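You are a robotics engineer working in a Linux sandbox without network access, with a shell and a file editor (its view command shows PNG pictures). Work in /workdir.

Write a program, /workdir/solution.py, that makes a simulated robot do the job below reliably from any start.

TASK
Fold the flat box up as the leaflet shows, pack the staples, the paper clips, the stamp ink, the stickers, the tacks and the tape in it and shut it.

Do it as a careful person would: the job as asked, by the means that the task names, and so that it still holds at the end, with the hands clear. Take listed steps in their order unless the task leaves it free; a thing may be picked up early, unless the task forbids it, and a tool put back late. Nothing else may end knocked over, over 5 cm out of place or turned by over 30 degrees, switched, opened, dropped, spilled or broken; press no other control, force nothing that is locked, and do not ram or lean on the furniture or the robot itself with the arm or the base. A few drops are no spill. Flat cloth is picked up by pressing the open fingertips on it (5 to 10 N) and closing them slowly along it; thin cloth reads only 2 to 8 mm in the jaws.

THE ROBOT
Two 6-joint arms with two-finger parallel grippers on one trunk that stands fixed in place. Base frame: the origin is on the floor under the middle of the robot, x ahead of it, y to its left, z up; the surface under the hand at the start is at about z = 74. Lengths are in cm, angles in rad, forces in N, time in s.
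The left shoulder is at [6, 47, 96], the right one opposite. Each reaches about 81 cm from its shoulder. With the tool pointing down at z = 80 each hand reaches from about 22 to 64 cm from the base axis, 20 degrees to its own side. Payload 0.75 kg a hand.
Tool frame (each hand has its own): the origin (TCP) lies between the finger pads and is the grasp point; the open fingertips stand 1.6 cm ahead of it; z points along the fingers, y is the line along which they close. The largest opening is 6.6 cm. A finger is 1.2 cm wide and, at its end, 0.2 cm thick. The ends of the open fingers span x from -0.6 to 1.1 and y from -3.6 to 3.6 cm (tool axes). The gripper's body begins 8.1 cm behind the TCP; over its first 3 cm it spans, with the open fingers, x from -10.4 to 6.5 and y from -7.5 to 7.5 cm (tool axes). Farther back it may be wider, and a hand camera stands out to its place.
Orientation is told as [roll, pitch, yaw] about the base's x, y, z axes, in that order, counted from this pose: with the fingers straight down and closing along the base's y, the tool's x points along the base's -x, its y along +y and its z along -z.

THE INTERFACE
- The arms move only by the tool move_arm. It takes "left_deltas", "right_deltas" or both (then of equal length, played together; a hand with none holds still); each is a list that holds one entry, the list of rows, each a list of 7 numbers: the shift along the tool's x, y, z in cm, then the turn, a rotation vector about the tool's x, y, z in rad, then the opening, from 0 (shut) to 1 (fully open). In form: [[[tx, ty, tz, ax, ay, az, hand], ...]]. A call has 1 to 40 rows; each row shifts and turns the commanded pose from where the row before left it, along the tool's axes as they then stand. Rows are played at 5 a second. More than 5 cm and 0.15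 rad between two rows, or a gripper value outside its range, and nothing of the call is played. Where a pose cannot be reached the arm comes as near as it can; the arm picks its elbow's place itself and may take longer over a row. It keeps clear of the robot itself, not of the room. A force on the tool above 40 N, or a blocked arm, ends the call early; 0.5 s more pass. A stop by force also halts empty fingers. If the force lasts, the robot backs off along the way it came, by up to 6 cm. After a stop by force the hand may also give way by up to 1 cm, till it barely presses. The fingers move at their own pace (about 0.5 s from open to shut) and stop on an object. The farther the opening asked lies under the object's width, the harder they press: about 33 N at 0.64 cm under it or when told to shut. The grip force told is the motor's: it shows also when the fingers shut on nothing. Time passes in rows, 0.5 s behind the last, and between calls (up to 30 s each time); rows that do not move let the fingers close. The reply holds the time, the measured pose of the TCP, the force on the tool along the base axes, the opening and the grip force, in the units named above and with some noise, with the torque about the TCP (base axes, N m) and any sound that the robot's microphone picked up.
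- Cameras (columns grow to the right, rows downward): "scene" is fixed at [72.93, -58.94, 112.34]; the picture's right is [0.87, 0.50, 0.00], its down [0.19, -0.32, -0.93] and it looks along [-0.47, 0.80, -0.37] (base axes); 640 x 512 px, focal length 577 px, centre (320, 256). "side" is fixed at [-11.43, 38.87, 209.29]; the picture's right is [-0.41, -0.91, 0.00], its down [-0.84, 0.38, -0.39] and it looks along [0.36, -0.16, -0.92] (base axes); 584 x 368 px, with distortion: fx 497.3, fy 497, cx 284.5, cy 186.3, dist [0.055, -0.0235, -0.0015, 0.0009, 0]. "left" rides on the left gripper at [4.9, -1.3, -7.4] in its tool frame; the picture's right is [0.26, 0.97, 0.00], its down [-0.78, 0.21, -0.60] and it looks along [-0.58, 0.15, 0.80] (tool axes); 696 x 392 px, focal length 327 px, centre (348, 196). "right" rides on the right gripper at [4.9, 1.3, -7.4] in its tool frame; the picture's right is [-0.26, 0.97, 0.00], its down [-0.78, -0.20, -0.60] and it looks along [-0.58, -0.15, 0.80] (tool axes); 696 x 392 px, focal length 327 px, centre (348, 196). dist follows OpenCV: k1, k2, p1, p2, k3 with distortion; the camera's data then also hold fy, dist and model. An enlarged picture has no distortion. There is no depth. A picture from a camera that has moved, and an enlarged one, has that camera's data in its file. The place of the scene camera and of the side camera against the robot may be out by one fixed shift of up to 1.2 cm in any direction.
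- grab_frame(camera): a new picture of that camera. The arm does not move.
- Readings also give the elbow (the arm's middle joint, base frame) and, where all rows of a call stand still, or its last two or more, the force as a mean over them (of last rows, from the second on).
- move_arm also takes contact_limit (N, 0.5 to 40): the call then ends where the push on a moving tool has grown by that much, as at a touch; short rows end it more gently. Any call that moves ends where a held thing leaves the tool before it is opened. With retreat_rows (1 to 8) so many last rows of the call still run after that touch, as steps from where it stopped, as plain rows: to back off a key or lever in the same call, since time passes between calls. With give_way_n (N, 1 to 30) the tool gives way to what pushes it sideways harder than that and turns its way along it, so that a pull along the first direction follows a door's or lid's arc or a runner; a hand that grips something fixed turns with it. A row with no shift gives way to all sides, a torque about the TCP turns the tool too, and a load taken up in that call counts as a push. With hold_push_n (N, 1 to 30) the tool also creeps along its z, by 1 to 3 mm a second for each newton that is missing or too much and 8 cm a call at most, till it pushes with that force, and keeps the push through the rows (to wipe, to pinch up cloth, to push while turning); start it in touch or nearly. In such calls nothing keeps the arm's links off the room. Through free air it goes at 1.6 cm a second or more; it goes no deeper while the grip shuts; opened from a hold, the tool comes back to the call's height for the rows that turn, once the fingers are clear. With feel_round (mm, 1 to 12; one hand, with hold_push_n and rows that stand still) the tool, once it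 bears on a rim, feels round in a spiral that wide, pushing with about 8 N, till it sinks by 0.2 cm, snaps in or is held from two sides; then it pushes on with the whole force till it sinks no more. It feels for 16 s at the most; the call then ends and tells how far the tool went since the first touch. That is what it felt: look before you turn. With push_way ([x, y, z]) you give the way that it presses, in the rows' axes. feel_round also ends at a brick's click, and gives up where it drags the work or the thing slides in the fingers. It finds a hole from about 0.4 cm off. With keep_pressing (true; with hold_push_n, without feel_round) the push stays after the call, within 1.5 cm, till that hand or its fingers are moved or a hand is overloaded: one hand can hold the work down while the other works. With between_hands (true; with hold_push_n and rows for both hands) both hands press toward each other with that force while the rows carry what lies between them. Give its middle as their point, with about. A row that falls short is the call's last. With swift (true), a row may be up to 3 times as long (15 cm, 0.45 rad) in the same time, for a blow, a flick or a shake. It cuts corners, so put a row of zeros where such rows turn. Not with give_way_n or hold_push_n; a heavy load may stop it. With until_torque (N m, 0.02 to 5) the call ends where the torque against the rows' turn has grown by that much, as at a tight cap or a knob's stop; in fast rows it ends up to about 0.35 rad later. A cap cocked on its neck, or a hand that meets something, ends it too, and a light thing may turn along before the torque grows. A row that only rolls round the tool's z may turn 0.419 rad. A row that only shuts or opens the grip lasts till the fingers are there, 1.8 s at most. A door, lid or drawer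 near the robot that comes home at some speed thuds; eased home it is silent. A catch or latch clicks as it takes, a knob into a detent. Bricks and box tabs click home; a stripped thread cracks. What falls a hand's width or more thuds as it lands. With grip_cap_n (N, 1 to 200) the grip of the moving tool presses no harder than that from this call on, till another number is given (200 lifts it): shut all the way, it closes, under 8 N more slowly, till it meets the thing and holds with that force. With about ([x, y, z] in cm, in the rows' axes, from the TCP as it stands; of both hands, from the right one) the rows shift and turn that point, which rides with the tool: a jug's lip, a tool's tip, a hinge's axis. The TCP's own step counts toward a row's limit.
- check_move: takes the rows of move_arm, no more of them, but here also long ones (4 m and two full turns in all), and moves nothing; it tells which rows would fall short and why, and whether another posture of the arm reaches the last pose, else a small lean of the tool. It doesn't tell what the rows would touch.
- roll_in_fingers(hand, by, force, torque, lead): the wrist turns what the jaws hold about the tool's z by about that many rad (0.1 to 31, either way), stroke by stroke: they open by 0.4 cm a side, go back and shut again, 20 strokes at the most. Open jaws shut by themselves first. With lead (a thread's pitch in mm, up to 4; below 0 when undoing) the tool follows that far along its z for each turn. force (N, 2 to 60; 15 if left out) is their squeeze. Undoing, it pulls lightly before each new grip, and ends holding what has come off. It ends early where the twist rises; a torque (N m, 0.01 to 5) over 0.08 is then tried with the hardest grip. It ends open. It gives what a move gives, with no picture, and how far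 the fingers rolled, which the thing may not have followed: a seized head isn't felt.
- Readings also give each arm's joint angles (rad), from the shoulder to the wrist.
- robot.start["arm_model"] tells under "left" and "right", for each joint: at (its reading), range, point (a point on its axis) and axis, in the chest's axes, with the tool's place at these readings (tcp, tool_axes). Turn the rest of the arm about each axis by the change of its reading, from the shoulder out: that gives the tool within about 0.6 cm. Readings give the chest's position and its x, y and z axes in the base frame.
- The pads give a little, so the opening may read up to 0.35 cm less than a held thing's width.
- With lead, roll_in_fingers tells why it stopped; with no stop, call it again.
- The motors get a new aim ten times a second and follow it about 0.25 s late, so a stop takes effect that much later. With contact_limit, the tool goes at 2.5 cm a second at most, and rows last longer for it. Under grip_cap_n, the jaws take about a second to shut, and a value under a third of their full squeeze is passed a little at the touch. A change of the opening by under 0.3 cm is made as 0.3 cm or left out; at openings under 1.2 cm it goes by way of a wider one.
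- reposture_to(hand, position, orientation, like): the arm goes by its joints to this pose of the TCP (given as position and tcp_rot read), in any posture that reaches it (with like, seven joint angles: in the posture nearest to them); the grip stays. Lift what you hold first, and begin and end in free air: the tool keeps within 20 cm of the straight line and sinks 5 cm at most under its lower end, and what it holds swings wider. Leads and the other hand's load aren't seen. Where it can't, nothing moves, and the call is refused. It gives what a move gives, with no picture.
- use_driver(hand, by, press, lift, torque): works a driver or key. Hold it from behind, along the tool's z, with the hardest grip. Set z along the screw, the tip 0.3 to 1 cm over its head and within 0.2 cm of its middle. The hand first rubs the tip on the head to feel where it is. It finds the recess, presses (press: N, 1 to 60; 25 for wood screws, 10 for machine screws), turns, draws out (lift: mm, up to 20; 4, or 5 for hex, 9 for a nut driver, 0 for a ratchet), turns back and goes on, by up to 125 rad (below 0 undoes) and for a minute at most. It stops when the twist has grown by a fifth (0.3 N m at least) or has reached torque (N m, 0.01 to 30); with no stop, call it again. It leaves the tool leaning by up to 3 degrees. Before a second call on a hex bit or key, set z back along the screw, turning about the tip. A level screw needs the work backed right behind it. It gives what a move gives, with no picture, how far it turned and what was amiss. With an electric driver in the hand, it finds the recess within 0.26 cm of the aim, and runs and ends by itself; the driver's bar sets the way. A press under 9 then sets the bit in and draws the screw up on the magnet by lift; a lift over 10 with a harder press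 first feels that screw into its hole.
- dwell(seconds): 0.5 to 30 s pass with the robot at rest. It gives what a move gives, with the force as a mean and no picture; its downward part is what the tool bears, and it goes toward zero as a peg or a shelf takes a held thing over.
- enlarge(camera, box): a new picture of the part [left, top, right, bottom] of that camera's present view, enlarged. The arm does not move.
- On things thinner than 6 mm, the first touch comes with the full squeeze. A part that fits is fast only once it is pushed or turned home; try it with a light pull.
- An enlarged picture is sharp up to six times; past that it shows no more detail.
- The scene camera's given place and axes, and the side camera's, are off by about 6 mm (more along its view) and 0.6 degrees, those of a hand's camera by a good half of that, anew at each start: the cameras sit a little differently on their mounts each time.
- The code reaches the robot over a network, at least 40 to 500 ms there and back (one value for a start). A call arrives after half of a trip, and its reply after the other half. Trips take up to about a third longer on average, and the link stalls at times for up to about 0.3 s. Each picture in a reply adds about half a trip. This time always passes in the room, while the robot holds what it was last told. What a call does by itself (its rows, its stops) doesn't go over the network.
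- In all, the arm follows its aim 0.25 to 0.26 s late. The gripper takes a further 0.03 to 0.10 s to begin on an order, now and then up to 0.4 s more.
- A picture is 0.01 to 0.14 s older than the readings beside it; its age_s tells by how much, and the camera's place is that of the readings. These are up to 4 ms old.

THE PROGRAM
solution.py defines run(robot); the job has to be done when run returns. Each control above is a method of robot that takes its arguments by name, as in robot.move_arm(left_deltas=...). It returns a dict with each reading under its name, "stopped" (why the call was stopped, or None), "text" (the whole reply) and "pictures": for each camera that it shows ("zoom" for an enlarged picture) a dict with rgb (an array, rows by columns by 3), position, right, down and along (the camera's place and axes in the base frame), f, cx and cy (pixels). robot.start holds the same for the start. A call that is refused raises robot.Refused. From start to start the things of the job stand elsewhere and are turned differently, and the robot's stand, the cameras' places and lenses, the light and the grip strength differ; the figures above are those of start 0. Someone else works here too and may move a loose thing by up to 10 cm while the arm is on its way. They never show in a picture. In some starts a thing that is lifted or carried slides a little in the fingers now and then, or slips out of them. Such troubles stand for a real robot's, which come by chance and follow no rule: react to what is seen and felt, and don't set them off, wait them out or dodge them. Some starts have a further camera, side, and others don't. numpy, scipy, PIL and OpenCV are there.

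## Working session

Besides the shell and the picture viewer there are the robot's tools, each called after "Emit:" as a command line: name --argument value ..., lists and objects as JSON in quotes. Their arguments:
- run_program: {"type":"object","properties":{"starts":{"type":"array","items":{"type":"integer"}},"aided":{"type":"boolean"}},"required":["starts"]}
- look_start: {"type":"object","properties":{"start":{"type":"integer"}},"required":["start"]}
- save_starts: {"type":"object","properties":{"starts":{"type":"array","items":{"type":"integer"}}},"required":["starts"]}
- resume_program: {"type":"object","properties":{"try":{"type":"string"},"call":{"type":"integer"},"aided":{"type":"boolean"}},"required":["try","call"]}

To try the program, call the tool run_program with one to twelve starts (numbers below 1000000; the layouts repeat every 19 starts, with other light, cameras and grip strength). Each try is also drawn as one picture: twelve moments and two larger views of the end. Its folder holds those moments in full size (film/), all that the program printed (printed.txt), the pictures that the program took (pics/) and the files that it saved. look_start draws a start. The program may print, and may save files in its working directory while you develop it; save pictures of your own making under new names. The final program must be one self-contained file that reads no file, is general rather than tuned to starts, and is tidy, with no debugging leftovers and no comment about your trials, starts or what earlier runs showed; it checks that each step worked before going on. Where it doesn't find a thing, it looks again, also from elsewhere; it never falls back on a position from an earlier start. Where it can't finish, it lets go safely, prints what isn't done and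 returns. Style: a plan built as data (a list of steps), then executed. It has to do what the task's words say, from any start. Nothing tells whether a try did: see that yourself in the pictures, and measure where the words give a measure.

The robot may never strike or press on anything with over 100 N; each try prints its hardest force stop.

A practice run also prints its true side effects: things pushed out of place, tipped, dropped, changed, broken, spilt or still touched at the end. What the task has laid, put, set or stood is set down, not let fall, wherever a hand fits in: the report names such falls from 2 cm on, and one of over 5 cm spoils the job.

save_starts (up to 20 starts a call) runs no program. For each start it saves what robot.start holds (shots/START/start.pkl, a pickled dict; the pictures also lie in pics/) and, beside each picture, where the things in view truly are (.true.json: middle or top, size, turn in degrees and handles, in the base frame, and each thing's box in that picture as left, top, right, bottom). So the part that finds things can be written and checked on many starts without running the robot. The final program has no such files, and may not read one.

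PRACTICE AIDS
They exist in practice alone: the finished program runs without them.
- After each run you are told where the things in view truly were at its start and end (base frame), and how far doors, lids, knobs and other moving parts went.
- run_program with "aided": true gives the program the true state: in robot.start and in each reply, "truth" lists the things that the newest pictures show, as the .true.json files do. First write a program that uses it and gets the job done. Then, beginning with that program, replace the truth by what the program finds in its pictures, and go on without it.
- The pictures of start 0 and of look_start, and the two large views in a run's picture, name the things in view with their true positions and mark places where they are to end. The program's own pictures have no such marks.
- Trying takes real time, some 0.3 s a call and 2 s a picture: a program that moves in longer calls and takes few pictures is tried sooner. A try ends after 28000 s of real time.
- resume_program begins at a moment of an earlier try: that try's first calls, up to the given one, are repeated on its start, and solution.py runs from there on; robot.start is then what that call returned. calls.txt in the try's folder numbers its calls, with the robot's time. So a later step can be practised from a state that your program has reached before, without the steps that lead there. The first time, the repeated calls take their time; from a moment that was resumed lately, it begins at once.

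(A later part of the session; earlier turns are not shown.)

```bash
cd /workdir && cat src/60_folding.py src/90_run.py dev.py
```

```text
# ---------------------------------------------------------------- folding flaps

PIN_FORCE = 20


def rest_after(angle):
    """Where a crease springs back to after it has been bent so far."""
    return 0.59 * angle


class Flap:
    """A flap that rises from a panel lying on the table, and one place along its crease to work at."""

    def __init__(self, box, crease, out, width, sense=1):
        self.box, self.width, self.sense = box, width, sense
        self.hinge, self.out = np.array([*crease, 0.0]), np.array([*out, 0.0])
        self.in_line = unit((box.at(self.hinge) - SHOULDER["left"]) * [1, 1, 0]) @ box.axes @ self.out > cos(22)

    def edge(self, angle, short=0.0):
        """How far out and how high the flap's underside is at its free edge."""
        along, off = self.width - short, CARD / 2
        return np.array([along * cos(angle) + off * sin(angle), off + along * sin(angle) - off * cos(angle)])

    def hand(self, place, lean, across=0.0, opening=None):
        """The pose with the fingers' end at (out, height), leaning over the parent panel; across > 0 means the inner finger."""
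        axes = self.box.axes @ rot(np.cross(self.out, Z), lean) @ frame(-Z, -self.sense * self.out)
        point = self.box.at(self.hinge + place[0] * self.out + place[1] * Z)
        way = unit((by_tip(point, axes, self.sense * across)[0] - SHOULDER["left"]) * [1, 1, 0])
        if self.in_line:
            aside = -np.degrees(np.arctan(np.cross(way, Z) @ axes[:, 2] / (np.cross(way, Z) @ axes[:, 0])))
            axes, point = axes @ rot(Y, aside), point + Z * 0.5 * abs(sin(aside))
        pose = by_tip(point, axes, self.sense * across)
        return pose if opening is None else (*pose, opening)

    def finger(self, arm, which):
        """How far out and how high the inner (1) or the outer (-1) finger's end is."""
        point, axes = arm.pose()
        end = point + axes @ [TIP_X, which * self.sense * arm.reading("opening") / 2, TIP_Z] - self.box.at(self.hinge)
        return np.array([end @ self.box.axes @ self.out, end[2]])

    def key_poses(self, angle):
        """The poses that a stroke passes through, as far as room and reach go."""
        start = self.edge(angle)[0] + 0.5 - SPAN / 2 if angle else self.width - 2.8
        return [self.hand((start, 7), 0), self.hand((start, CARD / 2), -2), self.hand((-2.4, CARD), 49, 1.0, 2.0)]

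    def straddle(self, arm, angle, doubt):
        """Comes down astride the flap and pins its parent; a raised flap is first drawn in by its edge. Tells where the pin is."""
        reach, height = self.edge(angle)
        wide = SPAN if angle else min(SPAN, reach + 1.3)
        beside = reach - 0.1 * height if angle else reach + (wide - reach) * 0.4
        if angle:
            arm.move(*[self.hand((reach + doubt + 0.3, z), -2, -SPAN / 2, SPAN) for z in (height + 1, 1.0)], grip_cap_n=200)
            self.hinge -= self.out * doubt
        pin = np.array([beside - wide, CARD])
        arm.move(self.hand(pin + [0, 0.8], -2, wide / 2, wide), step=1.5 if angle else 2.5, grip_cap_n=200)
        arm.settle()
        for force in (7, PIN_FORCE, PIN_FORCE):
            arm.push = (-Z * force, self.sense * wide / 4)
            arm.move(self.hand(pin, -2.3, wide / 2), step=0.3)
            self.hinge += Z * (self.finger(arm, 1)[1] - CARD)
            if force == PIN_FORCE < arm.reading("contact_force")[2] + 5:
                break
        log(tell(f'dz {self.hinge[2]:.1f}', arm, self), end=' ')
        return pin

    def bear(self, arm, poses, across, force=PIN_FORCE + 3, slant=0.0, most=24, **options):
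        """Moves through poses on the pinning finger, and eases its push as it leans: pressed hard, it would stick in the card."""
        felt = 0
        for part in [poses[first:first + 5] for first in range(0, len(poses), 5)] + [None]:
            if not part and felt < 27:
                break
            arm.push = (-force * (Z + slant * self.box.axes @ self.out), self.sense * across)
            arm.move(*part or poses[-1:], turn=0.147, **options)
            if arm.reading("contact_force")[2] < 4 and force > 15:  # The controller has let up, as it does when card leaves the jaws.
                log('LETUP',end=' ')
                arm.anchor()
                arm.move((part or poses)[-1], **options)
            felt = arm.reading("contact_force")[2]
            force = max(force + 0.7 * (np.clip(felt, 8, most) - felt), 12)
            log(f"{felt:.0f}",end=' ')


def lever(arm, flap, angle, doubt, lean=49):
    """One finger holds the parent panel down while the other levers the flap up by its edge; tells how far, or None.
    The hand comes back upright before it lifts: a leaning finger that has pressed on the card takes it along."""
    pin = flap.straddle(arm, angle, doubt)
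    reach, height = flap.edge(angle)
    least = reach - 1.2
    arm.grip(least, grip_cap_n=8 if angle else 10)
    gap, reached = arm.reading("opening"), None
    if gap > least + 0.5:
        flap.hinge += flap.out * (flap.finger(arm, -1)[0] - reach + 0.1 * height + 0.1)
        log(tell('shut', arm, flap), end=' ')
        pin[0] = flap.finger(arm, 1)[0]
        shares = np.linspace(0, 1, 15) ** 1.3
        tilting = [flap.hand(pin, share * (lean + 2.5) - 2.5, gap / 2 - 0.3 * share) for share in shares]
        flap.bear(arm, tilting, gap / 2, slant=0 if angle else 0.3, most=24 if angle else 17)
        arm.hold(2.5)
        gap, moved = arm.reading("opening"), flap.finger(arm, 1)[0] - pin[0]
        if not angle:
            flap.hinge += flap.out * moved
        else:
            pin[0] += moved
        if gap > least + 0.3 or angle:
            reached = lean + np.degrees(np.arccos(np.clip((gap + 0.5 + pin[0] * cos(lean)) / flap.width, 0, 0.9)) if angle else np.arcsin(-pin[0] * sin(lean) / flap.width))
        log(tell(f'tilt {reached and round(reached)}', arm, flap), end=' ')
        returning = [flap.hand(pin, a, wide / 2, wide) for a, wide in np.linspace((lean, gap), (15, SPAN), 6)[1:]]
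        flap.bear(arm, returning, gap / 2, 12)
        log(tell('back', arm, flap))
    arm.push = Arm.push
    arm.move(flap.hand(pin + [0.8, 2.5], 10, SPAN / 2, SPAN), turn=0.147, grip_cap_n=200)
    return reached


def fold(arm, flap, angle, doubt, to, hold=6):
    """One finger holds the parent panel down while the other folds a raised flap over and lets it come back; tells how far."""
    pin, height = flap.straddle(arm, angle, doubt), flap.edge(angle)[1]

    def between(a):
        edge, face = flap.edge(a) - pin, flap.edge(a, 1.6) - pin
        early = np.degrees(np.arctan2(edge[1], edge[0]) - np.arcsin(min(height * (1 - (a - angle) / 150) / np.linalg.norm(edge), 1)))
        lean = np.clip(np.degrees(np.arctan2(face[1], face[0])), 0, 50)
        lean = np.clip(early, 0, lean) if a < 115 else lean
        across, up = np.array([cos(lean), sin(lean)]), np.array([-sin(lean), cos(lean)])
        points = np.array([flap.edge(a, short) - pin for short in np.linspace(0, flap.width, 40)])
        points = points[points @ up > -0.05]
        gap = min(np.max(points @ across - 0.1 * points @ up) - 0.2, SPAN)
        return flap.hand(pin, lean, gap / 2, gap), edge @ across

    arc = []
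    for a in np.linspace(angle, to, int((to - angle) / 9) + 2)[1:]:
        pose, room = between(a)
        if room < 0.35:
            break
        arc.append(pose)
        reached = a
    flap.bear(arm, arc, 2.0, step=1.0)
    log(tell(f'over {reached:.0f}', arm, flap), end=' ')
    arm.hold(hold)
    log(tell('held', arm, flap), end=' ')
    flap.bear(arm, [between(a)[0] for a in np.linspace(reached, rest_after(reached) - 8, 6)[1:]], 2.0, 14, step=1.0)
    log(tell('back', arm, flap))
    arm.push = Arm.push
    arm.move(flap.hand((flap.edge(rest_after(reached))[0] - 0.8, 3), 5, 0, SPAN), flap.hand((0, 7), 0), turn=0.147)
    return reached


def ear_paths(box, s, t, sense, to=162, free=104):
    """The poses that pinch an ear of a raised side (s: left -1, right 1; t: front -1, back 1) and turn it in, and those that let it come back.
    It is let go before it is square: the box may have turned with it, and the hand would then unbend it."""
    hand = "left" if s < 0 else "right"
    begin, side = box.bend[f"{hand} {'front' if t < 0 else 'back'} ear"], np.clip(box.bend[f"{hand} side"], 78, 92)
    begin = max(begin, 0.45 * begin)
    turning = [on_ear(box, s, t, sense, a, 80) for a in begin + (to - begin) * np.linspace(0, 1, 29)[1:] ** 0.6]
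    back = [on_ear(box, s, t, sense, a, 80) for a in np.linspace(to, free, 7)[1:]]
    return [on_ear(box, s, t, sense, begin, side), *turning], [*back, on_ear(box, s, t, sense, free, 92)]


def on_ear(box, s, t, sense, angle, side):
    tilt = rot(Y, s * (90 - side))
    point = [s * 10.15, 0, CARD / 2] + tilt @ [-s * 4.6 * sin(angle), t * (8.25 + 4.6 * cos(angle)), 3.55]
    return (*box.place(by_tip(point, tilt @ rot(Z, s * t * angle) @ frame(-Z, sense * X))), 0)


def pinch(arm, pose, opening):
    """Goes to a pose with the fingers open and shuts them on the card."""
    arm.move((*pose[:2], opening))
    arm.grip(0, grip_cap_n=200)
    if arm.reading("opening") < 0.1:
        arm.grip(opening)
        raise Trouble(f"the {arm.side} hand missed the card")


def hold_down(arm, pose, force):
    """Presses the open fingers on the card and leaves them there."""
    arm.move(backed(pose, 0.7))
    arm.push = (-Z * force, 0.0)
    arm.move(pose, step=0.3)


def on_floor(box, u, v, across):
    return (*box.place(by_tip((u, v, CARD), frame(-Z, across))), SPAN)


# ---------------------------------------------------------------- the double front wall

# How far outside and inside the front wall the fingers are, and how high, as they wipe the inner wall down to it.
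WIPE = ((1.6, 3.0, 8.0), (1.6, 3.0, 4.9), (0.3, 3.0, 4.6), (0.3, 3.0, 3.4), (0.3, 2.9, 2.1), (0.3, 2.8, 0.8))
SEATS = ((6, 12), (0, 14), (-5.6, 14), (0, 18))  # Where along the wall it is rocked, and by how much.
WALL_LEAN = 40


def front_wall(box, u, sense):
    wall = Flap(box, (u, -8.65), (0, -1), 5.4, sense)
    wall.in_line = False
    return wall


def polar(radius, angle):
    return radius * np.array([cos(angle), sin(angle)])


def lift_path(box, u, sense):
    """The poses in which a leaning hand gets under the inner wall and swings the whole front wall up by it."""
    wall, angle = front_wall(box, u, sense), box.bend["front wall"]
    edge = polar(6.0, angle) + polar(5.15, angle + box.bend["wall top"] + box.bend["inner wall"])
    radius, begin = np.linalg.norm(edge) - 1.0, np.degrees(np.arctan2(edge[1], edge[0]))
    low = max(edge[1] - 1.4, 0.7)
    places = [(edge[0] + 1.5, low + 1.5), (edge[0] + 1.2, low), (edge[0] - 0.6, low)]
    places += [polar(radius, begin + turn) for turn in np.linspace(6, 92 - angle, 7)]
    places += [polar(radius, begin + turn) for turn in (65 - angle, 45 - angle)]
    return [wall.hand(place, -WALL_LEAN, 0, 0) for place in (*places, places[-1] + [3, 2])]


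def crease_paths(box, sense):
    """The poses in which a hand pinches the inner wall down to the crease atop the front wall, bends that, and lets it come back."""
    wall, angle = front_wall(box, 0, sense), box.bend["front wall"]
    way = angle + box.bend["wall top"] + box.bend["inner wall"]
    parts = [(angle, way)], np.linspace((angle, way), (36, 138), 7)[1:], [(40, 120), (42, 104)]
    return [[wall.hand(polar(5.4, a) - polar(0.4, b) + [0, CARD / 2], b - 90, 0, 0) for a, b in part] for part in parts]


def roll_path(box, u=-7.5, gap=3.5):
    """The poses in which the upper finger lays the inner wall over while the lower one follows and pushes the front wall upright."""
    wall, angle = front_wall(box, u, -1), np.clip(box.bend["front wall"], 30, 75)
    bend = np.clip(box.bend["wall top"] + box.bend["inner wall"], 55, 110)
    upright = (89, max(bend + 3, 88), 2.1)
    states = [*np.linspace((angle, bend, 1.6), upright, 5), *np.linspace(upright, (93, 116, 2.1), 4)[1:]]
    places = [polar(5.5, a) + polar(0.6, a + 0.72 * b) + polar(r, a + b) + polar(0.3, a + b - 90) for a, b, r in states]
    return [wall.hand(place, -WALL_LEAN, gap / 2, gap) for place in (places[0] + polar(2.5, angle + bend - 90), *places)]


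def wipe_path(box, u=7.5):
    return [astride_front(box, u, -8.65 + (inner - outer) / 2, z, inner + outer) for outer, inner, z in WIPE]


def astride_front(box, u, v, z, gap, lean=0):
    return (*box.place(by_tip((u, v, z), rot(X, -lean) @ frame(-Z, Y))), gap)


def seat_tabs(arm, box, u, lean):
    """Pinches the double wall at its foot and rocks it, so that the inner finger drags the tabs down into their slots."""
    upright = astride_front(box, u, -8.35, 0.8, 0)
    arm.move(upright[:2], step=1.5)
    arm.settle()
    pinch(arm, upright, arm.opening)
    say('low',arm,box) #dev
    arm.move(astride_front(box, u, -8.35, 0.8, 0, lean), turn=0.05)
    arm.hold(2)
    say('lean',arm,box) #dev
    arm.move(upright, turn=0.08)


# ---------------------------------------------------------------- the lid

def on_lid(wall, bend, along, depth=0.0):
    """Where a spot is (y, z) that lies so far along the lid from its crease and so far off its middle plane, inwards."""
    way = wall + bend
    return np.array([8.65 + 5.4 * cos(wall) + along * cos(way) - depth * sin(way),
                     CARD / 2 + 5.4 * sin(wall) + along * sin(way) + depth * cos(way)])


def behind_lid(box, wall, bend, lean, sense, u=2.0, short=2.5):
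    """The pose of a shut hand that carries the lid from behind: by its edge at first, then on its face."""
    way = max(90 - lean, wall + bend)
    place = on_lid(wall, bend, 16.5, -CARD / 2) - short * np.array([cos(way), sin(way)]) + 0.6 * np.array([cos(lean), -sin(lean)]) * sin(way)
    return (*box.place(by_tip((u, place[0], max(place[1], 0.8)), rot(X, -lean) @ frame(-Z, sense * X))), 0)


def on_wing(box, s, lift, sense):
    """The pose that pinches a wing's far end while the lid is lifted so far."""
    tilt, hinge = rot(X, lift), np.array([0, 8.65, CARD / 2])
    inward = rot(Y, -s * 7)
    point = hinge + tilt @ ([s * 9.7, 25.0 - 8.65, 0] + inward @ [0, 0, 2.4])
    return (*box.place(by_tip(point, tilt @ inward @ rot(X, -20) @ frame(-Z, sense * X))), 0)


def on_side(box, s, v, lean, sense):
    """The pose that pinches a raised side."""
    return (*box.place(by_tip((s * 10.2, v, 3.7), rot(X, lean) @ frame(-Z, sense * X))), 0)


def from_front(box, place, sense):
    """The pose of a shut hand that leans out of the lid's way, its end at (y, z)."""
    return (*box.place(by_tip((0, *place), rot(X, 48) @ frame(-Z, sense * Y))), 0)


def on_flap(lid, bend):
    """A spot (y, z) on the outside of the lid's flap."""
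    way = 90 + lid + bend
    return on_lid(90, lid, 16.4) + 3.0 * np.array([cos(way), sin(way)]) + 0.3 * np.array([sin(way), -cos(way)])


def astride_lid(box, wall, bend, sense):
    """The pose of an open hand with one finger on the lid and the other behind the back wall."""
    lean, place = np.interp(wall + bend, (65, 140), (50, 35)), on_lid(wall, bend, 5.75, -CARD / 2)
    place[0] = max(place[0], 3.4)
    return (*box.place(by_tip((0, *place), rot(X, -lean) @ frame(-Z, sense * Y), -sense * SPAN / 2)), SPAN)


# ---------------------------------------------------------------- the plan

def make_plan():
    return [
        FindBlank(),
        FindSurroundings(),
        FeelHeight(),
        FeelTable(),
        Raise("right side"),
        Raise("left side"),
        TurnEar("left", "front"),
        TurnEar("left", "back"),
        TurnEar("right", "back"),
        TurnEar("right", "front"),
        Raise("inner wall"),
        RaiseFrontWall(),
        CreaseWallTop(),
        RollInnerWall(),
        ClickTabs(),
        Raise("left lid wing"),
        Raise("right lid wing"),
        Raise("lid flap"),
        *[Pack(good) for good in GOODS],
        Raise("left lid wing"),
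        Raise("right lid wing"),
        StandLid(),
        ShutLid(),
    ]


def carry_out(job, steps):
    """Tries the first of the steps until it is seen to be done; tells what stands in its way, or None."""
    step, slides, margin, trouble = steps[0], 0, 0.8, "it did not come about"
    while True:
        try:
            step.look(job)
            report(job,step) #dev
            if step.done(job):
                return None
            if step.tried >= step.tries:
                return trouble
            move = slides < 3 and step.needs(job.box) and better_place(job.rig, job.box, steps, margin)
            if job.box:
                job.box.views = ()
            if move:
                slides += 1
                job.right.park(job.above)
                slide(job.left, job.box, move)
                continue
            step.touched = True
            step.attempt(job)
        except (Trouble, job.rig.robot.Refused) as error:
            trouble, margin = str(error), margin + 1
            log('\n  !! TROUBLE',trouble) #dev
            job.let_go()
            if job.box:
                job.box.views = ()
            if step.tried >= step.tries:
                return trouble
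        step.tried, slides = step.tried + 1, 0


def run(robot):
    job, plan = Job(robot), make_plan()
    for index, step in enumerate(plan):
        trouble = carry_out(job, plan[index:])
        if trouble:
            print(f"Could not {step.name}: {trouble}. Not done: {'; '.join(later.name for later in plan[index:])}.")
            break
    else:
        print("The box is folded, packed and shut.")
    job.let_go()
# ---- dev helpers
import types, pickle, time, copy, glob as _glob, traceback
np.set_printoptions(precision=2,suppress=True,linewidth=220)
def log(*a,**k):
    with open('log.txt','a') as f: print(*a,file=f,**k)
VERBOSE=False; TRUTH={}; LAST={}; KEEP={}
SHORT={'front wall':'FW','wall top':'WT','inner wall':'IW','back wall':'BW','lid':'LID','lid flap':'FLAP','left side':'LS','right side':'RS','left front ear':'LFE','right front ear':'RFE','left back ear':'LBE','right back ear':'RBE','left lid wing':'LW','right lid wing':'RW'}
def truth(r):
    T={t['name']:t for t in r.get('truth') or []}; TRUTH.update(T); return T
def true_state(r):
    T=truth(r); t=TRUTH.get('flat box')
    if not t: return None
    yaw=t['yaw']; ps=[(t2['pivot'],PANELS[n[9:]][1]) for n,t2 in T.items() if n[9:] in ('front wall','back wall','left side','right side')]
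    if ps and abs(t['tilt'])<2 and 'flat box' in T:
        yaw+=np.clip(np.mean([(np.degrees(np.arctan2(*(np.array(P[:2])-t['centre'][:2])[::-1])-np.arctan2(p[1],p[0]))-yaw+180)%360-180 for P,p in ps]),-0.5,0.5)
    return np.array([*t['centre'][:2],74.]),yaw
def to_mine(p):
    K=KEEP['T']; return K[0]+K[1]@(np.r_[p[:2],74]-K[2])
def say(tag,arm,box=None):
    r=arm.rig.last; T=truth(r); p,R=arm.pose(); tip=p+R@[TIP_X,0,TIP_Z]
    if box is not None: tip=box.axes.T@(tip-box.origin)
    b=T.get('flat box')
    db=b and box.axes.T@(to_mine(b['centre'])-box.origin)
    log(f"\n   {tag} {tip[1]:.1f},{tip[2]:.1f} F={arm.reading('contact_force')[1]:.0f},{arm.reading('contact_force')[2]:.0f} o={arm.reading('opening'):.1f}",
        f"db={db[0]:.1f},{db[1]:.1f},{b['tilt']:.0f}" if b and (np.abs(db[:2]).max()>0.35 or b['tilt']>2) else '',' '.join(f"{SHORT[n[9:]]}={t['now']:.0f}" for n,t in T.items() if 'now' in t and abs(t['now']-LAST.get(n,0))>2.9),end=' ')
    for n,t in T.items():
        if 'now' in t and abs(t['now']-LAST.get(n,0))>2.9: LAST[n]=t['now']
def tell(tag,arm,flap):
    E=[flap.finger(arm,w) for w in (1,-1)]; T=truth(arm.rig.last); t=T.get('flat box '+flap.name); b=T.get('flat box'); h=''
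    if b: h=f" h={(to_mine(b['centre'])+flap.box.axes@flap.hinge0-flap.box.at(flap.hinge))@flap.box.axes@flap.out:.1f}"
    return f"| {tag} o={arm.reading('opening'):.1f} F={arm.reading('contact_force')[2]:.0f} a={t and round(t['now'])}{h}"+(' STOP' if arm.adrift else '')
def report(job,step):
    D=job.rig.robot; box=job.box; s=f"\n#{D.n} {' '.join(step.name.replace('the ','').replace('turn in ','').replace('raise ','').split()[:3])}/{step.tried}"
    ts=true_state(job.rig.last)
    if box:
        s+=f" {box.origin[0]:.1f},{box.origin[1]:.1f},{box.yaw:.0f}"
        if ts:
            if 'T' not in KEEP or isinstance(step,FeelHeight) and step.tried: KEEP['T']=(box.origin.copy(),rot(Z,box.yaw-ts[1]),ts[0],box.yaw-ts[1]); s+=f' gauge {box.origin-ts[0]} {box.yaw-ts[1]:.1f}'
            e=box.origin-to_mine(ts[0]); s+=f" err={e[0]:.1f},{e[1]:.1f},{box.yaw-ts[1]-KEEP['T'][3]:.1f}" if np.abs(e[:2]).max()>0.25 or abs(box.yaw-ts[1]-KEEP['T'][3])>1.2 else ''
        own=[getattr(step,k,None) for k in ('flap','ear')]+(['front wall','wall top','inner wall'] if isinstance(step,(RaiseFrontWall,CreaseWallTop)) else ['back wall','lid'] if isinstance(step,(StandLid,ShutLid)) else [])
        now=truth(job.rig.last)
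        for n,a in box.bend.items():
            t=now.get('flat box '+n)
            if n in own or (t and abs(t['now']-a)>9 and n not in ('wall top','inner wall')): s+=f" {SHORT[n]}={a:.0f}"+(f"({t['now']:.0f})" if t else '')
        if isinstance(step,Pack) and step.good in job.goods:
            g=job.goods[step.good]; t=now.get(step.good); s+=f" good={np.round(g.place,1)} {g.yaw%180:.0f} {g.size if tuple(g.size)!=GOODS[g.name][0] else ''}"
            if t: s+=f" e={np.round(g.place-to_mine(t['centre']),1)[:2]} {(g.yaw-t['yaw']+90)%180-90:.0f}"
        if isinstance(step,FindSurroundings) and job.room.tray:
            f,A=job.room.leaflet; s+=f" leaflet {np.round(f[:2],1)} yaw {np.degrees(np.arctan2(-A[0,1],A[1,1])):.1f} lean {np.degrees(np.arcsin(-A[2,0])):.0f}"
            for n in ('flat box leaflet','grey goods tray'):
                if n in TRUTH: s+=f" true {np.round(to_mine(TRUTH[n]['centre'])[:2]-(9.65*rot(Z,TRUTH[n]['yaw']+90)[:2,0] if 'leaf' in n else 0),1)} {TRUTH[n]['yaw']}"
    log(s,end=' ')
    if open('log.txt').read().count('TROUBLE')>7 or job.rig.last['t']>3300: log('ABORT'); raise SystemExit
class Dev:
    """Counts calls."""
    def __init__(s,robot,n=0): s.__dict__.update(r=robot,n=n,states={})
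    def __getattr__(s,k):
        f=getattr(s.r,k)
        if k in ('start','Refused'): return f
        def g(**a):
            s.n+=1
            r=f(**a); truth(r)
            for l in r.get('text','').split('\n'):
                if any(w in l.lower() for w in ('heard','out of reach','stopped')): log(f'<<#{s.n} {l.replace("approached as far as the arm can","").split("; the comm")[0].split("(the readings")[0][:130]}>>',end=' ')
            return r
        return g
def snapshot(job,plan,index):
    rig=job.rig; D,last,lens=rig.robot,rig.last,[a.lens for a in (job.left,job.right)]
    if job.views or job.matches: return
    rig.robot=rig.last=None
    for a in (job.left,job.right):
        for k in ('colour','light','warmth','card'): a.lens.__dict__.pop(k,None)
    views=job.box.views if job.box else ()
    if job.box: job.box.views=()
    D.states[D.n]=_dump((job,plan,index,KEEP,TRUTH)); rig.robot,rig.last=D,last
    if job.box: job.box.views=views
    pickle.dump(D.states,open('states.pkl','wb'))
import io
class _P(pickle.Pickler):
    def persistent_id(s,o): return o.__name__ if isinstance(o,type) and globals().get(o.__name__) is o and o.__module__==Job.__module__ else None
class _U(pickle.Unpickler):
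    def persistent_load(s,n): return globals().get(n,Step)
def _dump(o): f=io.BytesIO(); _P(f).dump(o); return f.getvalue()
def load_job(tr,n=None):
    S=pickle.load(open(_glob.glob(f'/workdir/runs/{tr}/states.pkl')[0],'rb')); n=min(S) if n is None else max(k for k in S if k<=n)
    return _U(io.BytesIO(S[n])).load()
def zoom(rig,P,half,cam='scene'):
    v=KEEP.get(cam) or View(rig.robot.grab_frame(camera=cam)['pictures'][cam]); u=v.project(np.array(P,float)); W,H=v.size
    w=half*v.focal/((np.array(P)-v.point)@v.axes[:,2]); h=w*H/W; u=np.clip(u,[w,h],[W-w,H-h])
    rig.robot.enlarge(camera=cam,box=[int(max(0,u[0]-w)),int(max(0,u[1]-h)),int(min(W,u[0]+w)),int(min(H,u[1]+h))])
def dev_run(robot,resume=None,until=None,at=None):
    if resume:
        job,old,first,K,T=load_job(*resume); KEEP.update(K); TRUTH.update(T); job.rig.robot,job.rig.last=Dev(robot,resume[1]),robot.start
        if isinstance(job.room.table,np.ndarray): job.room.table=types.SimpleNamespace(equations=job.room.table)
        plan=make_plan(); job.__dict__.setdefault('matches',[])
        if not isinstance(job.box.creased,dict): job.box.creased={n:92 if n in ("front wall","back wall") else 125 for n in job.box.creased}
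        for o in old:
            if type(o) is Step: o.name='raise the front wall'
        first=[i for i,p in enumerate(plan) if p.name==old[first].name][[i for i,p in enumerate(old) if p.name==old[first].name].index(first)]
        if at: first=[p.name for p in plan].index(at)
    else: job,plan,first=Job(Dev(robot)),make_plan(),0; truth(robot.start)
    try:
        for index,step in list(enumerate(plan))[first:]:
            snapshot(job,plan,index); log(f' @{job.rig.robot.n}',end=' ')
            if until and until(step): return job
            trouble=carry_out(job,plan[index:])
            if trouble: log('\nFAILED',step.name,trouble); break
        else: log('\nALL DONE')
        job.let_go()
    except SystemExit: pass
    except Exception: log(traceback.format_exc())
    log('t',job.rig.last['t']); return job
```

```bash
cd /workdir && cat src/70_goods.py src/75_placing.py
```

```text
# ---------------------------------------------------------------- the goods

# Length, width and height; the span of hues; the place in the box.
GOODS = {
    "staples": ((5.0, 2.8, 1.8), (115, 170), (5.6, -2.9)),
    "paper clips": ((5.4, 3.6, 2.0), (205, 236), (-5.4, -2.5)),
    "stamp ink": ((5.6, 2.6, 2.6), (245, 285), (0.0, 3.3)),
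    "stickers": ((4.0, 4.0, 1.8), (42, 60), (5.8, 2.6)),
    "tacks": ((4.2, 3.2, 2.0), (-20, 14), (-5.9, 3.0)),
    "tape": ((4.2, 4.2, 1.8), (33, 42), (0.2, -2.2)),
}
LIKE_CARD = ("stickers", "tape")


class Good:
    """One of the goods as it was seen: the middle of its foot, its yaw, and its size as it lies."""

    sure = False  # Whether the whole of it was in sight.

    def __init__(self, name, place, yaw, size):
        self.name, self.place, self.yaw, self.size = name, np.array(place, float), yaw, np.array(size)

    def corners(self):
        turns = np.arange(0, 360, 22.5)
        plan = np.c_[cos(turns), sin(turns)] if self.name == "tape" else np.array([(1, 1), (-1, 1), (-1, -1), (1, -1)])
        return self.place + np.array([(*corner, z) for corner in plan / 2 for z in (0, 1)]) * self.size @ rot(Z, self.yaw).T

    def clearance(self, points):
        local = np.abs((points - self.place) @ rot(Z, self.yaw)) - self.size * [0.5, 0.5, 1]
        return local.max(-1)

    def turned_from(self, other):
        alike = 90 if self.size[0] == self.size[1] else 180
        return 0.0 if self.name == "tape" else (self.yaw - other.yaw + alike / 2) % alike - alike / 2

    def differs(self, other):
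        return abs(self.turned_from(other)) > 12 or np.linalg.norm(self.place - other.place) > 1.0 or self.size[2] != other.size[2]

    def move_with(self, taking, putting):
        turn = putting[1] @ taking[1].T
        self.place = putting[0] + turn @ (self.place - taking[0])
        self.yaw += np.degrees(turn_of(turn)[2])

    def inside(self, box):
        """Whether it lies in the box, clear of where the lid's wings and flap will come."""
        return bool(np.all(np.abs((self.corners() - box.origin) @ box.axes) < [9.4, 7.6, 5.0]))


def floor_at(room, box, point):
    local = (point - box.origin) @ box.axes
    return TABLE + (TRAY_FLOOR if room.off_tray(point) < 0 else CARD if abs(local[0]) < 10 and -9 < local[1] < 31 else 0)


def paint_of(box, view, name, spare):
    """The pixels that have the colour of one of the goods, washed out by glare or not; and the hues of the strong ones."""
    low, high = GOODS[name][1]
    hue, strength, value = cv2.split(cv2.cvtColor(view.colour, cv2.COLOR_RGB2HSV))
    hue, strong = (hue + 40) % 360 - 40, (strength > 0.32) & (value > 0.17)
    if name in LIKE_CARD:
        card = cv2.dilate(view.cover(box.panels()), np.ones((7, 7), np.uint8)) > 0
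        if np.any(card & strong):
            strong &= ~card | (strength > np.median(strength[card & strong]) + 0.09) & (value > 0.5)
        painted = strong & (hue > low - spare) & (hue < high + spare) | (value > 1.0) & (strength > 0.08) & (hue > low - 15) & (hue < high + 5)
    else:
        painted = (hue > low) & (hue < high) & (strong | (strength > 0.15) & (strength * value > 0.115))
    return cv2.morphologyEx(np.uint8(painted), cv2.MORPH_OPEN, np.ones((2, 2), np.uint8)), np.where(strong, hue, np.nan)


def patches(box, view, name):
    """The outlines of the patches that may be one of the goods, each with the painted pixels; a neighbour of a like colour is parted off."""
    (low, high), found = GOODS[name][1], {}
    for spare, bridge in ((5, 0.7), (5, 0.1), (0, 0.7))[:3 if name in LIKE_CARD else 1]:
        painted, hue = paint_of(box, view, name, spare)
        reach = int(bridge * view.focal / (view.point[2] - TABLE)) * 2 + 1
        count, labels = cv2.connectedComponents(cv2.dilate(painted, cv2.getStructuringElement(cv2.MORPH_ELLIPSE, (reach, reach))))
        for label in range(1, count):
            rows, columns = np.nonzero((labels == label) & (painted > 0))
            hues = hue[rows, columns][~np.isnan(hue[rows, columns])]
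            if len(hues) < 0.3 * len(rows) or low < np.median(hues) < high:
                outline = cv2.convexHull(np.int32(np.c_[columns, rows]))
                found.setdefault(tuple(np.array(cv2.boundingRect(outline)) // 3), (outline, painted))
    return found.values()


def spot_good(room, box, view, name):
    """One of the goods as a hand's picture shows it; None where it does not show."""
    size, found = GOODS[name][0], []
    for outline, painted in patches(box, view, name):
        ground = view.on_plane(outline[:, 0], TABLE + 1.4)
        middle = (ground.min(0) + ground.max(0)) / 2
        if room.support(middle) > -10 and room.clearance(middle, False) > 0 and 4 < cv2.contourArea(np.float32(ground[:, :2])) < 60:
            good, fit = fit_good(view, name, size, outline, [*middle[:2], floor_at(room, box, middle)])
            centre = good.place + np.array([[(x, y, size[2]) for x, y in product((-0.6, 0, 0.6), repeat=2)]])
            if fit > 0.5 and (name not in LIKE_CARD or (name == "tape") == (view.read_at(painted, centre).mean() < 0.2)):
                around = np.r_[good.corners() + 0.1 * (good.corners() - good.place), ground]
                whole = np.all(np.abs(view.project(around) - view.centre) < view.size / 2 - 2) and view.arm.unhidden(view.joints + view.arm.offset, around).all()
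                good.sure = bool(whole and fit > (0.84 if good.size[2] == size[2] else 0.9))
                good.fit=fit #dev
                found.append((fit, good))
    return max(found, key=lambda item: item[0])[1] if found else None


def fit_good(view, name, size, outline, place):
    """Lays a thing's shape over an outline in a picture: upright if that fits, else on the face that fits best."""
    outline = np.float32(outline)

    def overlap(pose, lying):
        shape = cv2.convexHull(np.float32(view.project(Good(name, [*pose[:2], place[2]], pose[2], lying).corners())))
        common = cv2.intersectConvexConvex(shape, outline)[0]
        return common / (cv2.contourArea(shape) + cv2.contourArea(outline) - common)

    faces = [size] if name == "tape" else [size, (size[0], size[2], size[1]), (size[1], size[2], size[0])]
    fits = [(*climb(lambda pose: overlap(pose, lying), [*place[:2], yaw], [0.5, 0.5, 15], 0.1), lying)
            for lying in faces for yaw in (0, 45, 90, 135)]
    pose, fit, lying = max(fits, key=lambda item: item[1] + 0.06 * (item[2] is size))
    return Good(name, [*pose[:2], place[2]], pose[2], lying), fit


def grasp(place, yaw, lean, opening):
    """The pose that holds a thing standing at a place, leaning along it."""
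    axes = rot(Z, yaw) @ rot(Y, lean) @ DOWN
    return (*by_tip(place + Z * (0.5 + 0.7 * abs(sin(lean))) + 0.4 * abs(sin(lean)) * axes[:, 2] * [1, 1, 0], axes), opening)


def takings(rig, arm, good, others, leans, turns=(0, 180)):
    """The ways in which an arm can take a thing, the best first: (worth, pose, turn, lean, width)."""
    found = []
    for turn, lean in product(range(0, 360, 45) if good.name == "tape" else turns, leans):
        width = good.size[1 if turn % 180 == 0 else 0]
        for spare in (2.4, 1.4):
            pose = grasp(good.place, good.yaw + turn, lean, min(width + spare, SPAN))
            hand = hull(pose)
            free = min([other.clearance(hand).min() for other in others] + [rig.room.clearance(hand, False).min(), 1])
            reach = leeway(arm.side, *pose[:2])
            if free > -0.3 and reach > 0 and arm.posture_for([backed(pose, 6), pose]) is not None:
                found.append((min(reach, 3) + 4 * free + spare - abs(lean) / 12 - width + good.size[1] - arm.effort([pose]) / 2, pose, turn, lean, width))
    return sorted(found, key=lambda item: -item[0])


def free_slot(box, good, others):
    """The place in the box nearest to a thing's own at which it and the fingers are clear of what is in there."""
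    wanted, half = np.array(GOODS[good.name][2]), good.size[:2] / 2
    around = np.array(list(product((-1, -0.5, 0, 0.5, 1), repeat=2)))
    outline = np.r_[np.c_[around * (half + 0.1), np.ones(25)], [(0, k * (half[1] + 0.9), 1) for k in (1, -1)]]
    slots = [slot for slot in wanted + np.array(list(product(np.arange(-12, 12.1, 0.5), np.arange(-7, 7.1, 0.5))))
             if np.all(np.abs(slot - [0, 0.2]) + half < [8.4, 5.2])]
    slots.sort(key=lambda slot: np.linalg.norm(slot - wanted))
    return box.at(*next((slot for slot in slots if all(other.clearance(box.at(outline + [*slot, 0])).min() > 0 for other in others)), wanted), CARD)


def packing(rig, box, good, others):
    """The poses in which the left hand takes a thing and sets it in the box, and its width; None if it is out of reach."""
    slot = free_slot(box, good, others)
    square = good.size[0] == good.size[1]
    found = []
    for worth, pose, _, lean, width in takings(rig, rig.left, good, others, (0, 10, -10, 20, -20), range(0, 360, 90 if square else 180))[:24]:
        for turn in (0, 180):
            putting = grasp(slot, box.yaw + turn, lean, width)
            found.append((worth - rig.left.effort(from_above([putting], box.above)), pose, putting, width))
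    worth, *best = max(found, key=lambda item: item[0], default=[-np.inf])
    return best if worth > -np.inf else None


def handing(rig, box, good, others):
    """The poses in which the right hand brings a thing within the left one's reach, and its width."""
    room = rig.room
    spots = np.array([(x, y, TABLE) for x in np.arange(20, 50, 1.5) for y in np.arange(-16, 26, 1.5)])
    off = room.off_tray(spots)
    spots[off < 0, 2] += TRAY_FLOOR
    off = off if len(others) == len(GOODS) - 1 else np.maximum(off, 0)
    edges = box.edges()[0]
    free = np.minimum.reduce([np.abs(off) - 3.6, room.support(spots) - 1, np.linalg.norm(spots[:, None, :2] - edges[:, :2], axis=2).min(1) - 7,
                              np.abs((spots - box.origin) @ box.axes)[:, :2].max(1) - 15, *[other.clearance(spots) - 4 for other in others]])
    spots, free = spots[free > 0], free[free > 0]

    def margin(side, yaw, lean):
        pose = grasp(np.zeros(3), yaw, lean, SPAN)
        return np.minimum(leeway(side, spots + pose[0], pose[1]), room.clearance(spots[:, None] + hull(pose), False).min(1))

    found = []
    for worth, pose, turn, lean, width in takings(rig, rig.right, good, others, (0, 15, -15, 30, -30, 45, -45), (0, 90, 180, 270)):
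        for yaw in range(0, 360, 45):
            left = np.max([margin("left", yaw - turn + k, tilt) - abs(tilt) / 15 for k in (0, 180) for tilt in (0, 20, -20)], 0)
            least = np.minimum(left, margin("right", yaw, lean))
            score = worth + 2 * np.minimum(least, 3) + np.minimum(free, 1.5) - 20 * (least < 0.3)
            if len(spots):
                found.append((score.max(), pose, grasp(spots[score.argmax()], yaw, lean, width), width))
    for _, pose, putting, width in sorted(found, key=lambda item: -item[0]):
        if rig.right.posture_for(from_above([putting], TABLE + 8)) is not None:
            return pose, putting, width
    raise Trouble("neither hand can bring the thing to the box")


def take(arm, pose, width):
    arm.move(backed(pose, 3.5))
    arm.settle()
    arm.move(pose, step=1.0)
    arm.grip(0, grip_cap_n=20)
    if abs(arm.reading("opening") + 0.1 - width) > 0.45:
        arm.grip(pose[2])
        raise Trouble("the thing is not between the fingers as it was seen")
    arm.carrying = True
    arm.rise(pose[0][2] + 3)


def put(arm, pose, width, floor):
    arm.begin([pose], None, floor)
    arm.move((pose[0] + 4 * Z, pose[1]))
    arm.move((pose[0] + Z, pose[1]), step=0.6, contact_limit=22)
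    if arm.reading("opening") < width - 0.8:
        raise Trouble("the thing has slipped out of the fingers")
    arm.settle()
    arm.move(pose[:2], step=0.4)
    arm.carrying = False
    arm.grip(width + 0.9)
    arm.move(backed(pose[:2], 4))


# ---------------------------------------------------------------- where the box has to stand

def carried(box, places, points):
    """Points that go with the box, for each of many places (x, y, yaw) of it; and the turns."""
    turns = Rotation.from_euler("z", places[:, 2:] - box.yaw, degrees=True).as_matrix()
    origins = np.c_[places[:, :2], np.full(len(places), box.origin[2])]
    return (np.asarray(points) - box.origin) @ turns.transpose(0, 2, 1) + origins[:, None], turns


def footing(room, box, places):
    """By how much the box, standing at each place, stays clear of other things and on the table."""
    base = carried(box, places, box.at(np.c_[PANELS["base"][3], np.zeros(4)]))[0]
    return np.minimum(room.clearance(carried(box, places, box.edges()[0][::3])[0]).min(1), room.support(base).min(1) + 2)


def elbow_room(room, box, needs, places):
    """By how much the hands, with the box at each place, stay within reach and clear of other things on their best paths."""
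    def margin(side, path):
        points, turns = carried(box, places, [pose[0] for pose in path])
        reach = leeway(side, points, turns[:, None] @ np.array([pose[1] for pose in path]))
        borne = np.where(points[..., 2] < TABLE + 2.5, room.support(points) + 3, np.inf)
        hands = carried(box, places, np.concatenate([hull(pose) for pose in path]))[0]
        return np.minimum(np.minimum(reach, borne).min(1), room.clearance(hands).min(1))

    return np.min([np.full(len(places), 9.0)] + [np.max([margin(side, path) for path in paths], 0) for side, paths in needs], 0)


def roomiest(arm, box, paths):
    """Of several paths that do the same, the one with the most room that the arm can follow."""
    def worth(path):
        return min(elbow_room(arm.rig.room, box, [(arm.side, [path])], box.state[None, :3])[0], 2.5) - 0.3 * arm.effort(path)

    return max(paths, key=worth)


def true_margin(rig, box, step):
    """The room that a step has with the box where it is, on those of its paths that the joints can follow."""
    needs = [(side, [path for path in paths if rig.arms[side].posture_for(path) is not None]) for side, paths in step.needs(box)]
    return elbow_room(rig.room, box, needs, box.state[None, :3])[0] if all(paths for _, paths in needs) else -np.inf


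def rate_places(room, box, steps, places):
    """The places that will do for the first step, and that step's margin at each; those that also suit the next steps come first."""
    room_left = elbow_room(room, box, steps[0].needs(box), places)
    places, room_left = places[room_left > -1], room_left[room_left > -1]
    if len(places):
        room_left = np.minimum(room_left, 1.5 * footing(room, box, places))
    worth = 4 * np.minimum(room_left, 1.5) + np.minimum(room_left, 4) - np.linalg.norm((places - box.state[:3]) * [0.1, 0.1, 0.05], axis=1)
    lasting = room_left.copy()
    for step in steps[1:]:
        still = lasting > 0
        if still.any():
            lasting[still] = np.minimum(lasting[still], elbow_room(room, box, step.needs(box), places[still]))
            worth += 0.4 * np.clip(lasting, 0, 2.5)
    order = np.argsort(-worth)
    order = order[room_left[order] > -1]
    return places[order], room_left[order]


def best_places(room, box, steps, rough):
    places = rate_places(room, box, steps, rough)[0]
    if not len(places):
        return places, np.zeros(0)
    fine = np.array(list(product((-0.5, -0.25, 0, 0.25, 0.5), (-1, 0, 1), (-2, -1, 0, 1, 2))))
    return rate_places(room, box, steps, np.r_[np.concatenate([place + fine for place in places[:3]]), places[3:300:3]])


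def slide_holds(box):
    """The poses by which the left hand can slide the box: pinching a raised side, or else pressing on its floor."""
    sides = [s for hand, s in HANDED.items() if box.bend[f"{hand} side"] > 70]
    if sides:
        return [on_side(box, s, v, 0, sense) for s in sides for v in (3, -3) for sense in (1, -1)]
    return [on_floor(box, u, v, across) for u, v in ((0, 5), (5, 5), (-5, 5), (0, 14), (5, 0), (-5, 14)) for across in (X, -X, Y, -Y)]


class Slides:
    """The ways to all places (x, y, yaw) on a lattice to which the box can be slid, for each hold on it."""

    LEAST, STRIDE, COUNT = np.array([18, -4, -40]), np.array([1.0, 2.0, 4.0]), np.array([45, 41, 19])
    NEIGHBOURS = np.array(list(product((-1, 0, 1), repeat=3)))
    LENGTHS = np.linalg.norm(NEIGHBOURS * [1, 2, 1.5], axis=1)
    BARRED = 1e4

    def __init__(self, arm, box):
        self.arm, self.box, self.holds, room = arm, box, slide_holds(box), arm.rig.room
        self.own = np.clip(np.int32((box.state[:3] - self.LEAST) // self.STRIDE), 0, self.COUNT - 1)
        self.places = box.state[:3] + (np.moveaxis(np.indices(self.COUNT), 0, -1) - self.own) * self.STRIDE
        clear = np.array([footing(room, box, sheet.reshape(-1, 3)) for sheet in self.places]).reshape(self.COUNT)
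        free, self.lengths = clear > min(clear[tuple(self.own)] - 0.2, 0.3), []
        for hold in self.holds:
            least = np.full(self.COUNT, -1.0)
            least[free] = elbow_room(room, box, [("left", [[hold]])], self.places[free])
            toll = np.where(least > 0.5, 0.05 + np.clip(2.5 - np.minimum(clear, least), 0, None) ** 2, self.BARRED)
            self.lengths.append(self.spread(toll))
        self.reached = self.places[np.min(self.lengths, 0) < self.BARRED]

    def spread(self, toll):
        """How long the way to each place is, tolls included."""
        lengths, before = np.full(self.COUNT, self.BARRED), None
        lengths[tuple(self.own)] = 0 if toll[tuple(self.own)] < self.BARRED else self.BARRED
        while not np.array_equal(lengths, before):
            lengths, before = np.minimum(lengths, grey_erosion(lengths, structure=-self.LENGTHS.reshape(3, 3, 3)) + toll), lengths
        return lengths

    def path(self, place):
        """The poses in which the hand slides the box to a place; None if it cannot."""
        box, found = self.box, []
        for hold, lengths in zip(self.holds, self.lengths):
            cell, route = np.clip(np.int32(np.round((place - box.state[:3]) / self.STRIDE)) + self.own, 0, self.COUNT - 1), [place]
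            length = lengths[tuple(cell)]
            while 0 < lengths[tuple(cell)] < self.BARRED:
                around = np.clip(cell + self.NEIGHBOURS, 0, self.COUNT - 1)
                cell = around[np.argmin(lengths[tuple(around.T)] + self.LENGTHS)]
                route.append(self.places[tuple(cell)])
            if length < self.BARRED:
                own = (hold[0] - box.origin) @ box.axes, box.axes.T @ hold[1], hold[2]
                path = [hold] + [Box(x, y, box.origin[2], yaw).place(own) for x, y, yaw in route[:max(len(route) - 1, 1):2][::-1]]
                found.append((self.arm.effort(path) + 0.15 * np.linalg.norm(own[0] - [0, 6, 0]) + 0.02 * length, path))
        effort, path = min(found, key=lambda item: item[0], default=(np.inf, None))
        return path if effort < np.inf else None


def slide(arm, box, path):
    pressing = path[0][2] > 0
    arm.begin(path, SPAN if pressing else 4.5, box.above)
    if pressing:
        hold_down(arm, path[0], 12)
    else:
        pinch(arm, path[0], 4.5)
    start = arm.pose()
    with suppress(Trouble):
        arm.move(*path[1:], step=1.5, turn=0.05)
        for _ in range(2):
            (point, axes), (aim, aimed) = arm.pose(), forward(arm.side, arm.goal)
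            arm.move((aim + (path[-1][0] - point) * [1, 1, 0], spin(Z * turn_of(path[-1][1] @ axes.T)) @ aimed))
    point, axes = arm.pose()
    turn = np.degrees(turn_of(axes @ start[1].T)[2])
    box.take_state(np.r_[(point + rot(Z, turn) @ (box.origin - start[0]))[:2], box.yaw + turn, box.state[3:]])
    arm.push = Arm.push
    arm.move((point + Z * pressing, axes))
    if not pressing:
        arm.grip(3.0)
    arm.rise(box.above)


def better_place(rig, box, steps, enough):
    """The path that slides the box to where the first of some steps needs it; None if it may stay."""
    here = true_margin(rig, box, steps[0])
    if here > enough:
        return None
    slides = Slides(rig.left, box)
    for place, margin in list(zip(*best_places(rig.room, box, steps, slides.reached)))[:150]:
        wanted = max(here + 0.4, min(margin - 0.5, 1.5), -0.6)
        if margin > wanted and true_margin(rig, box.in_state(np.r_[place, box.state[3:]]), steps[0]) > wanted:
            path = slides.path(place)
            if path:
                log(f'\n  slide {box.state[:3]} -> {place} margin {here:.1f} -> {margin:.1f}')
                return path
    if here < -0.6:
        raise Trouble("there is no room for the hands")
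    return None
```

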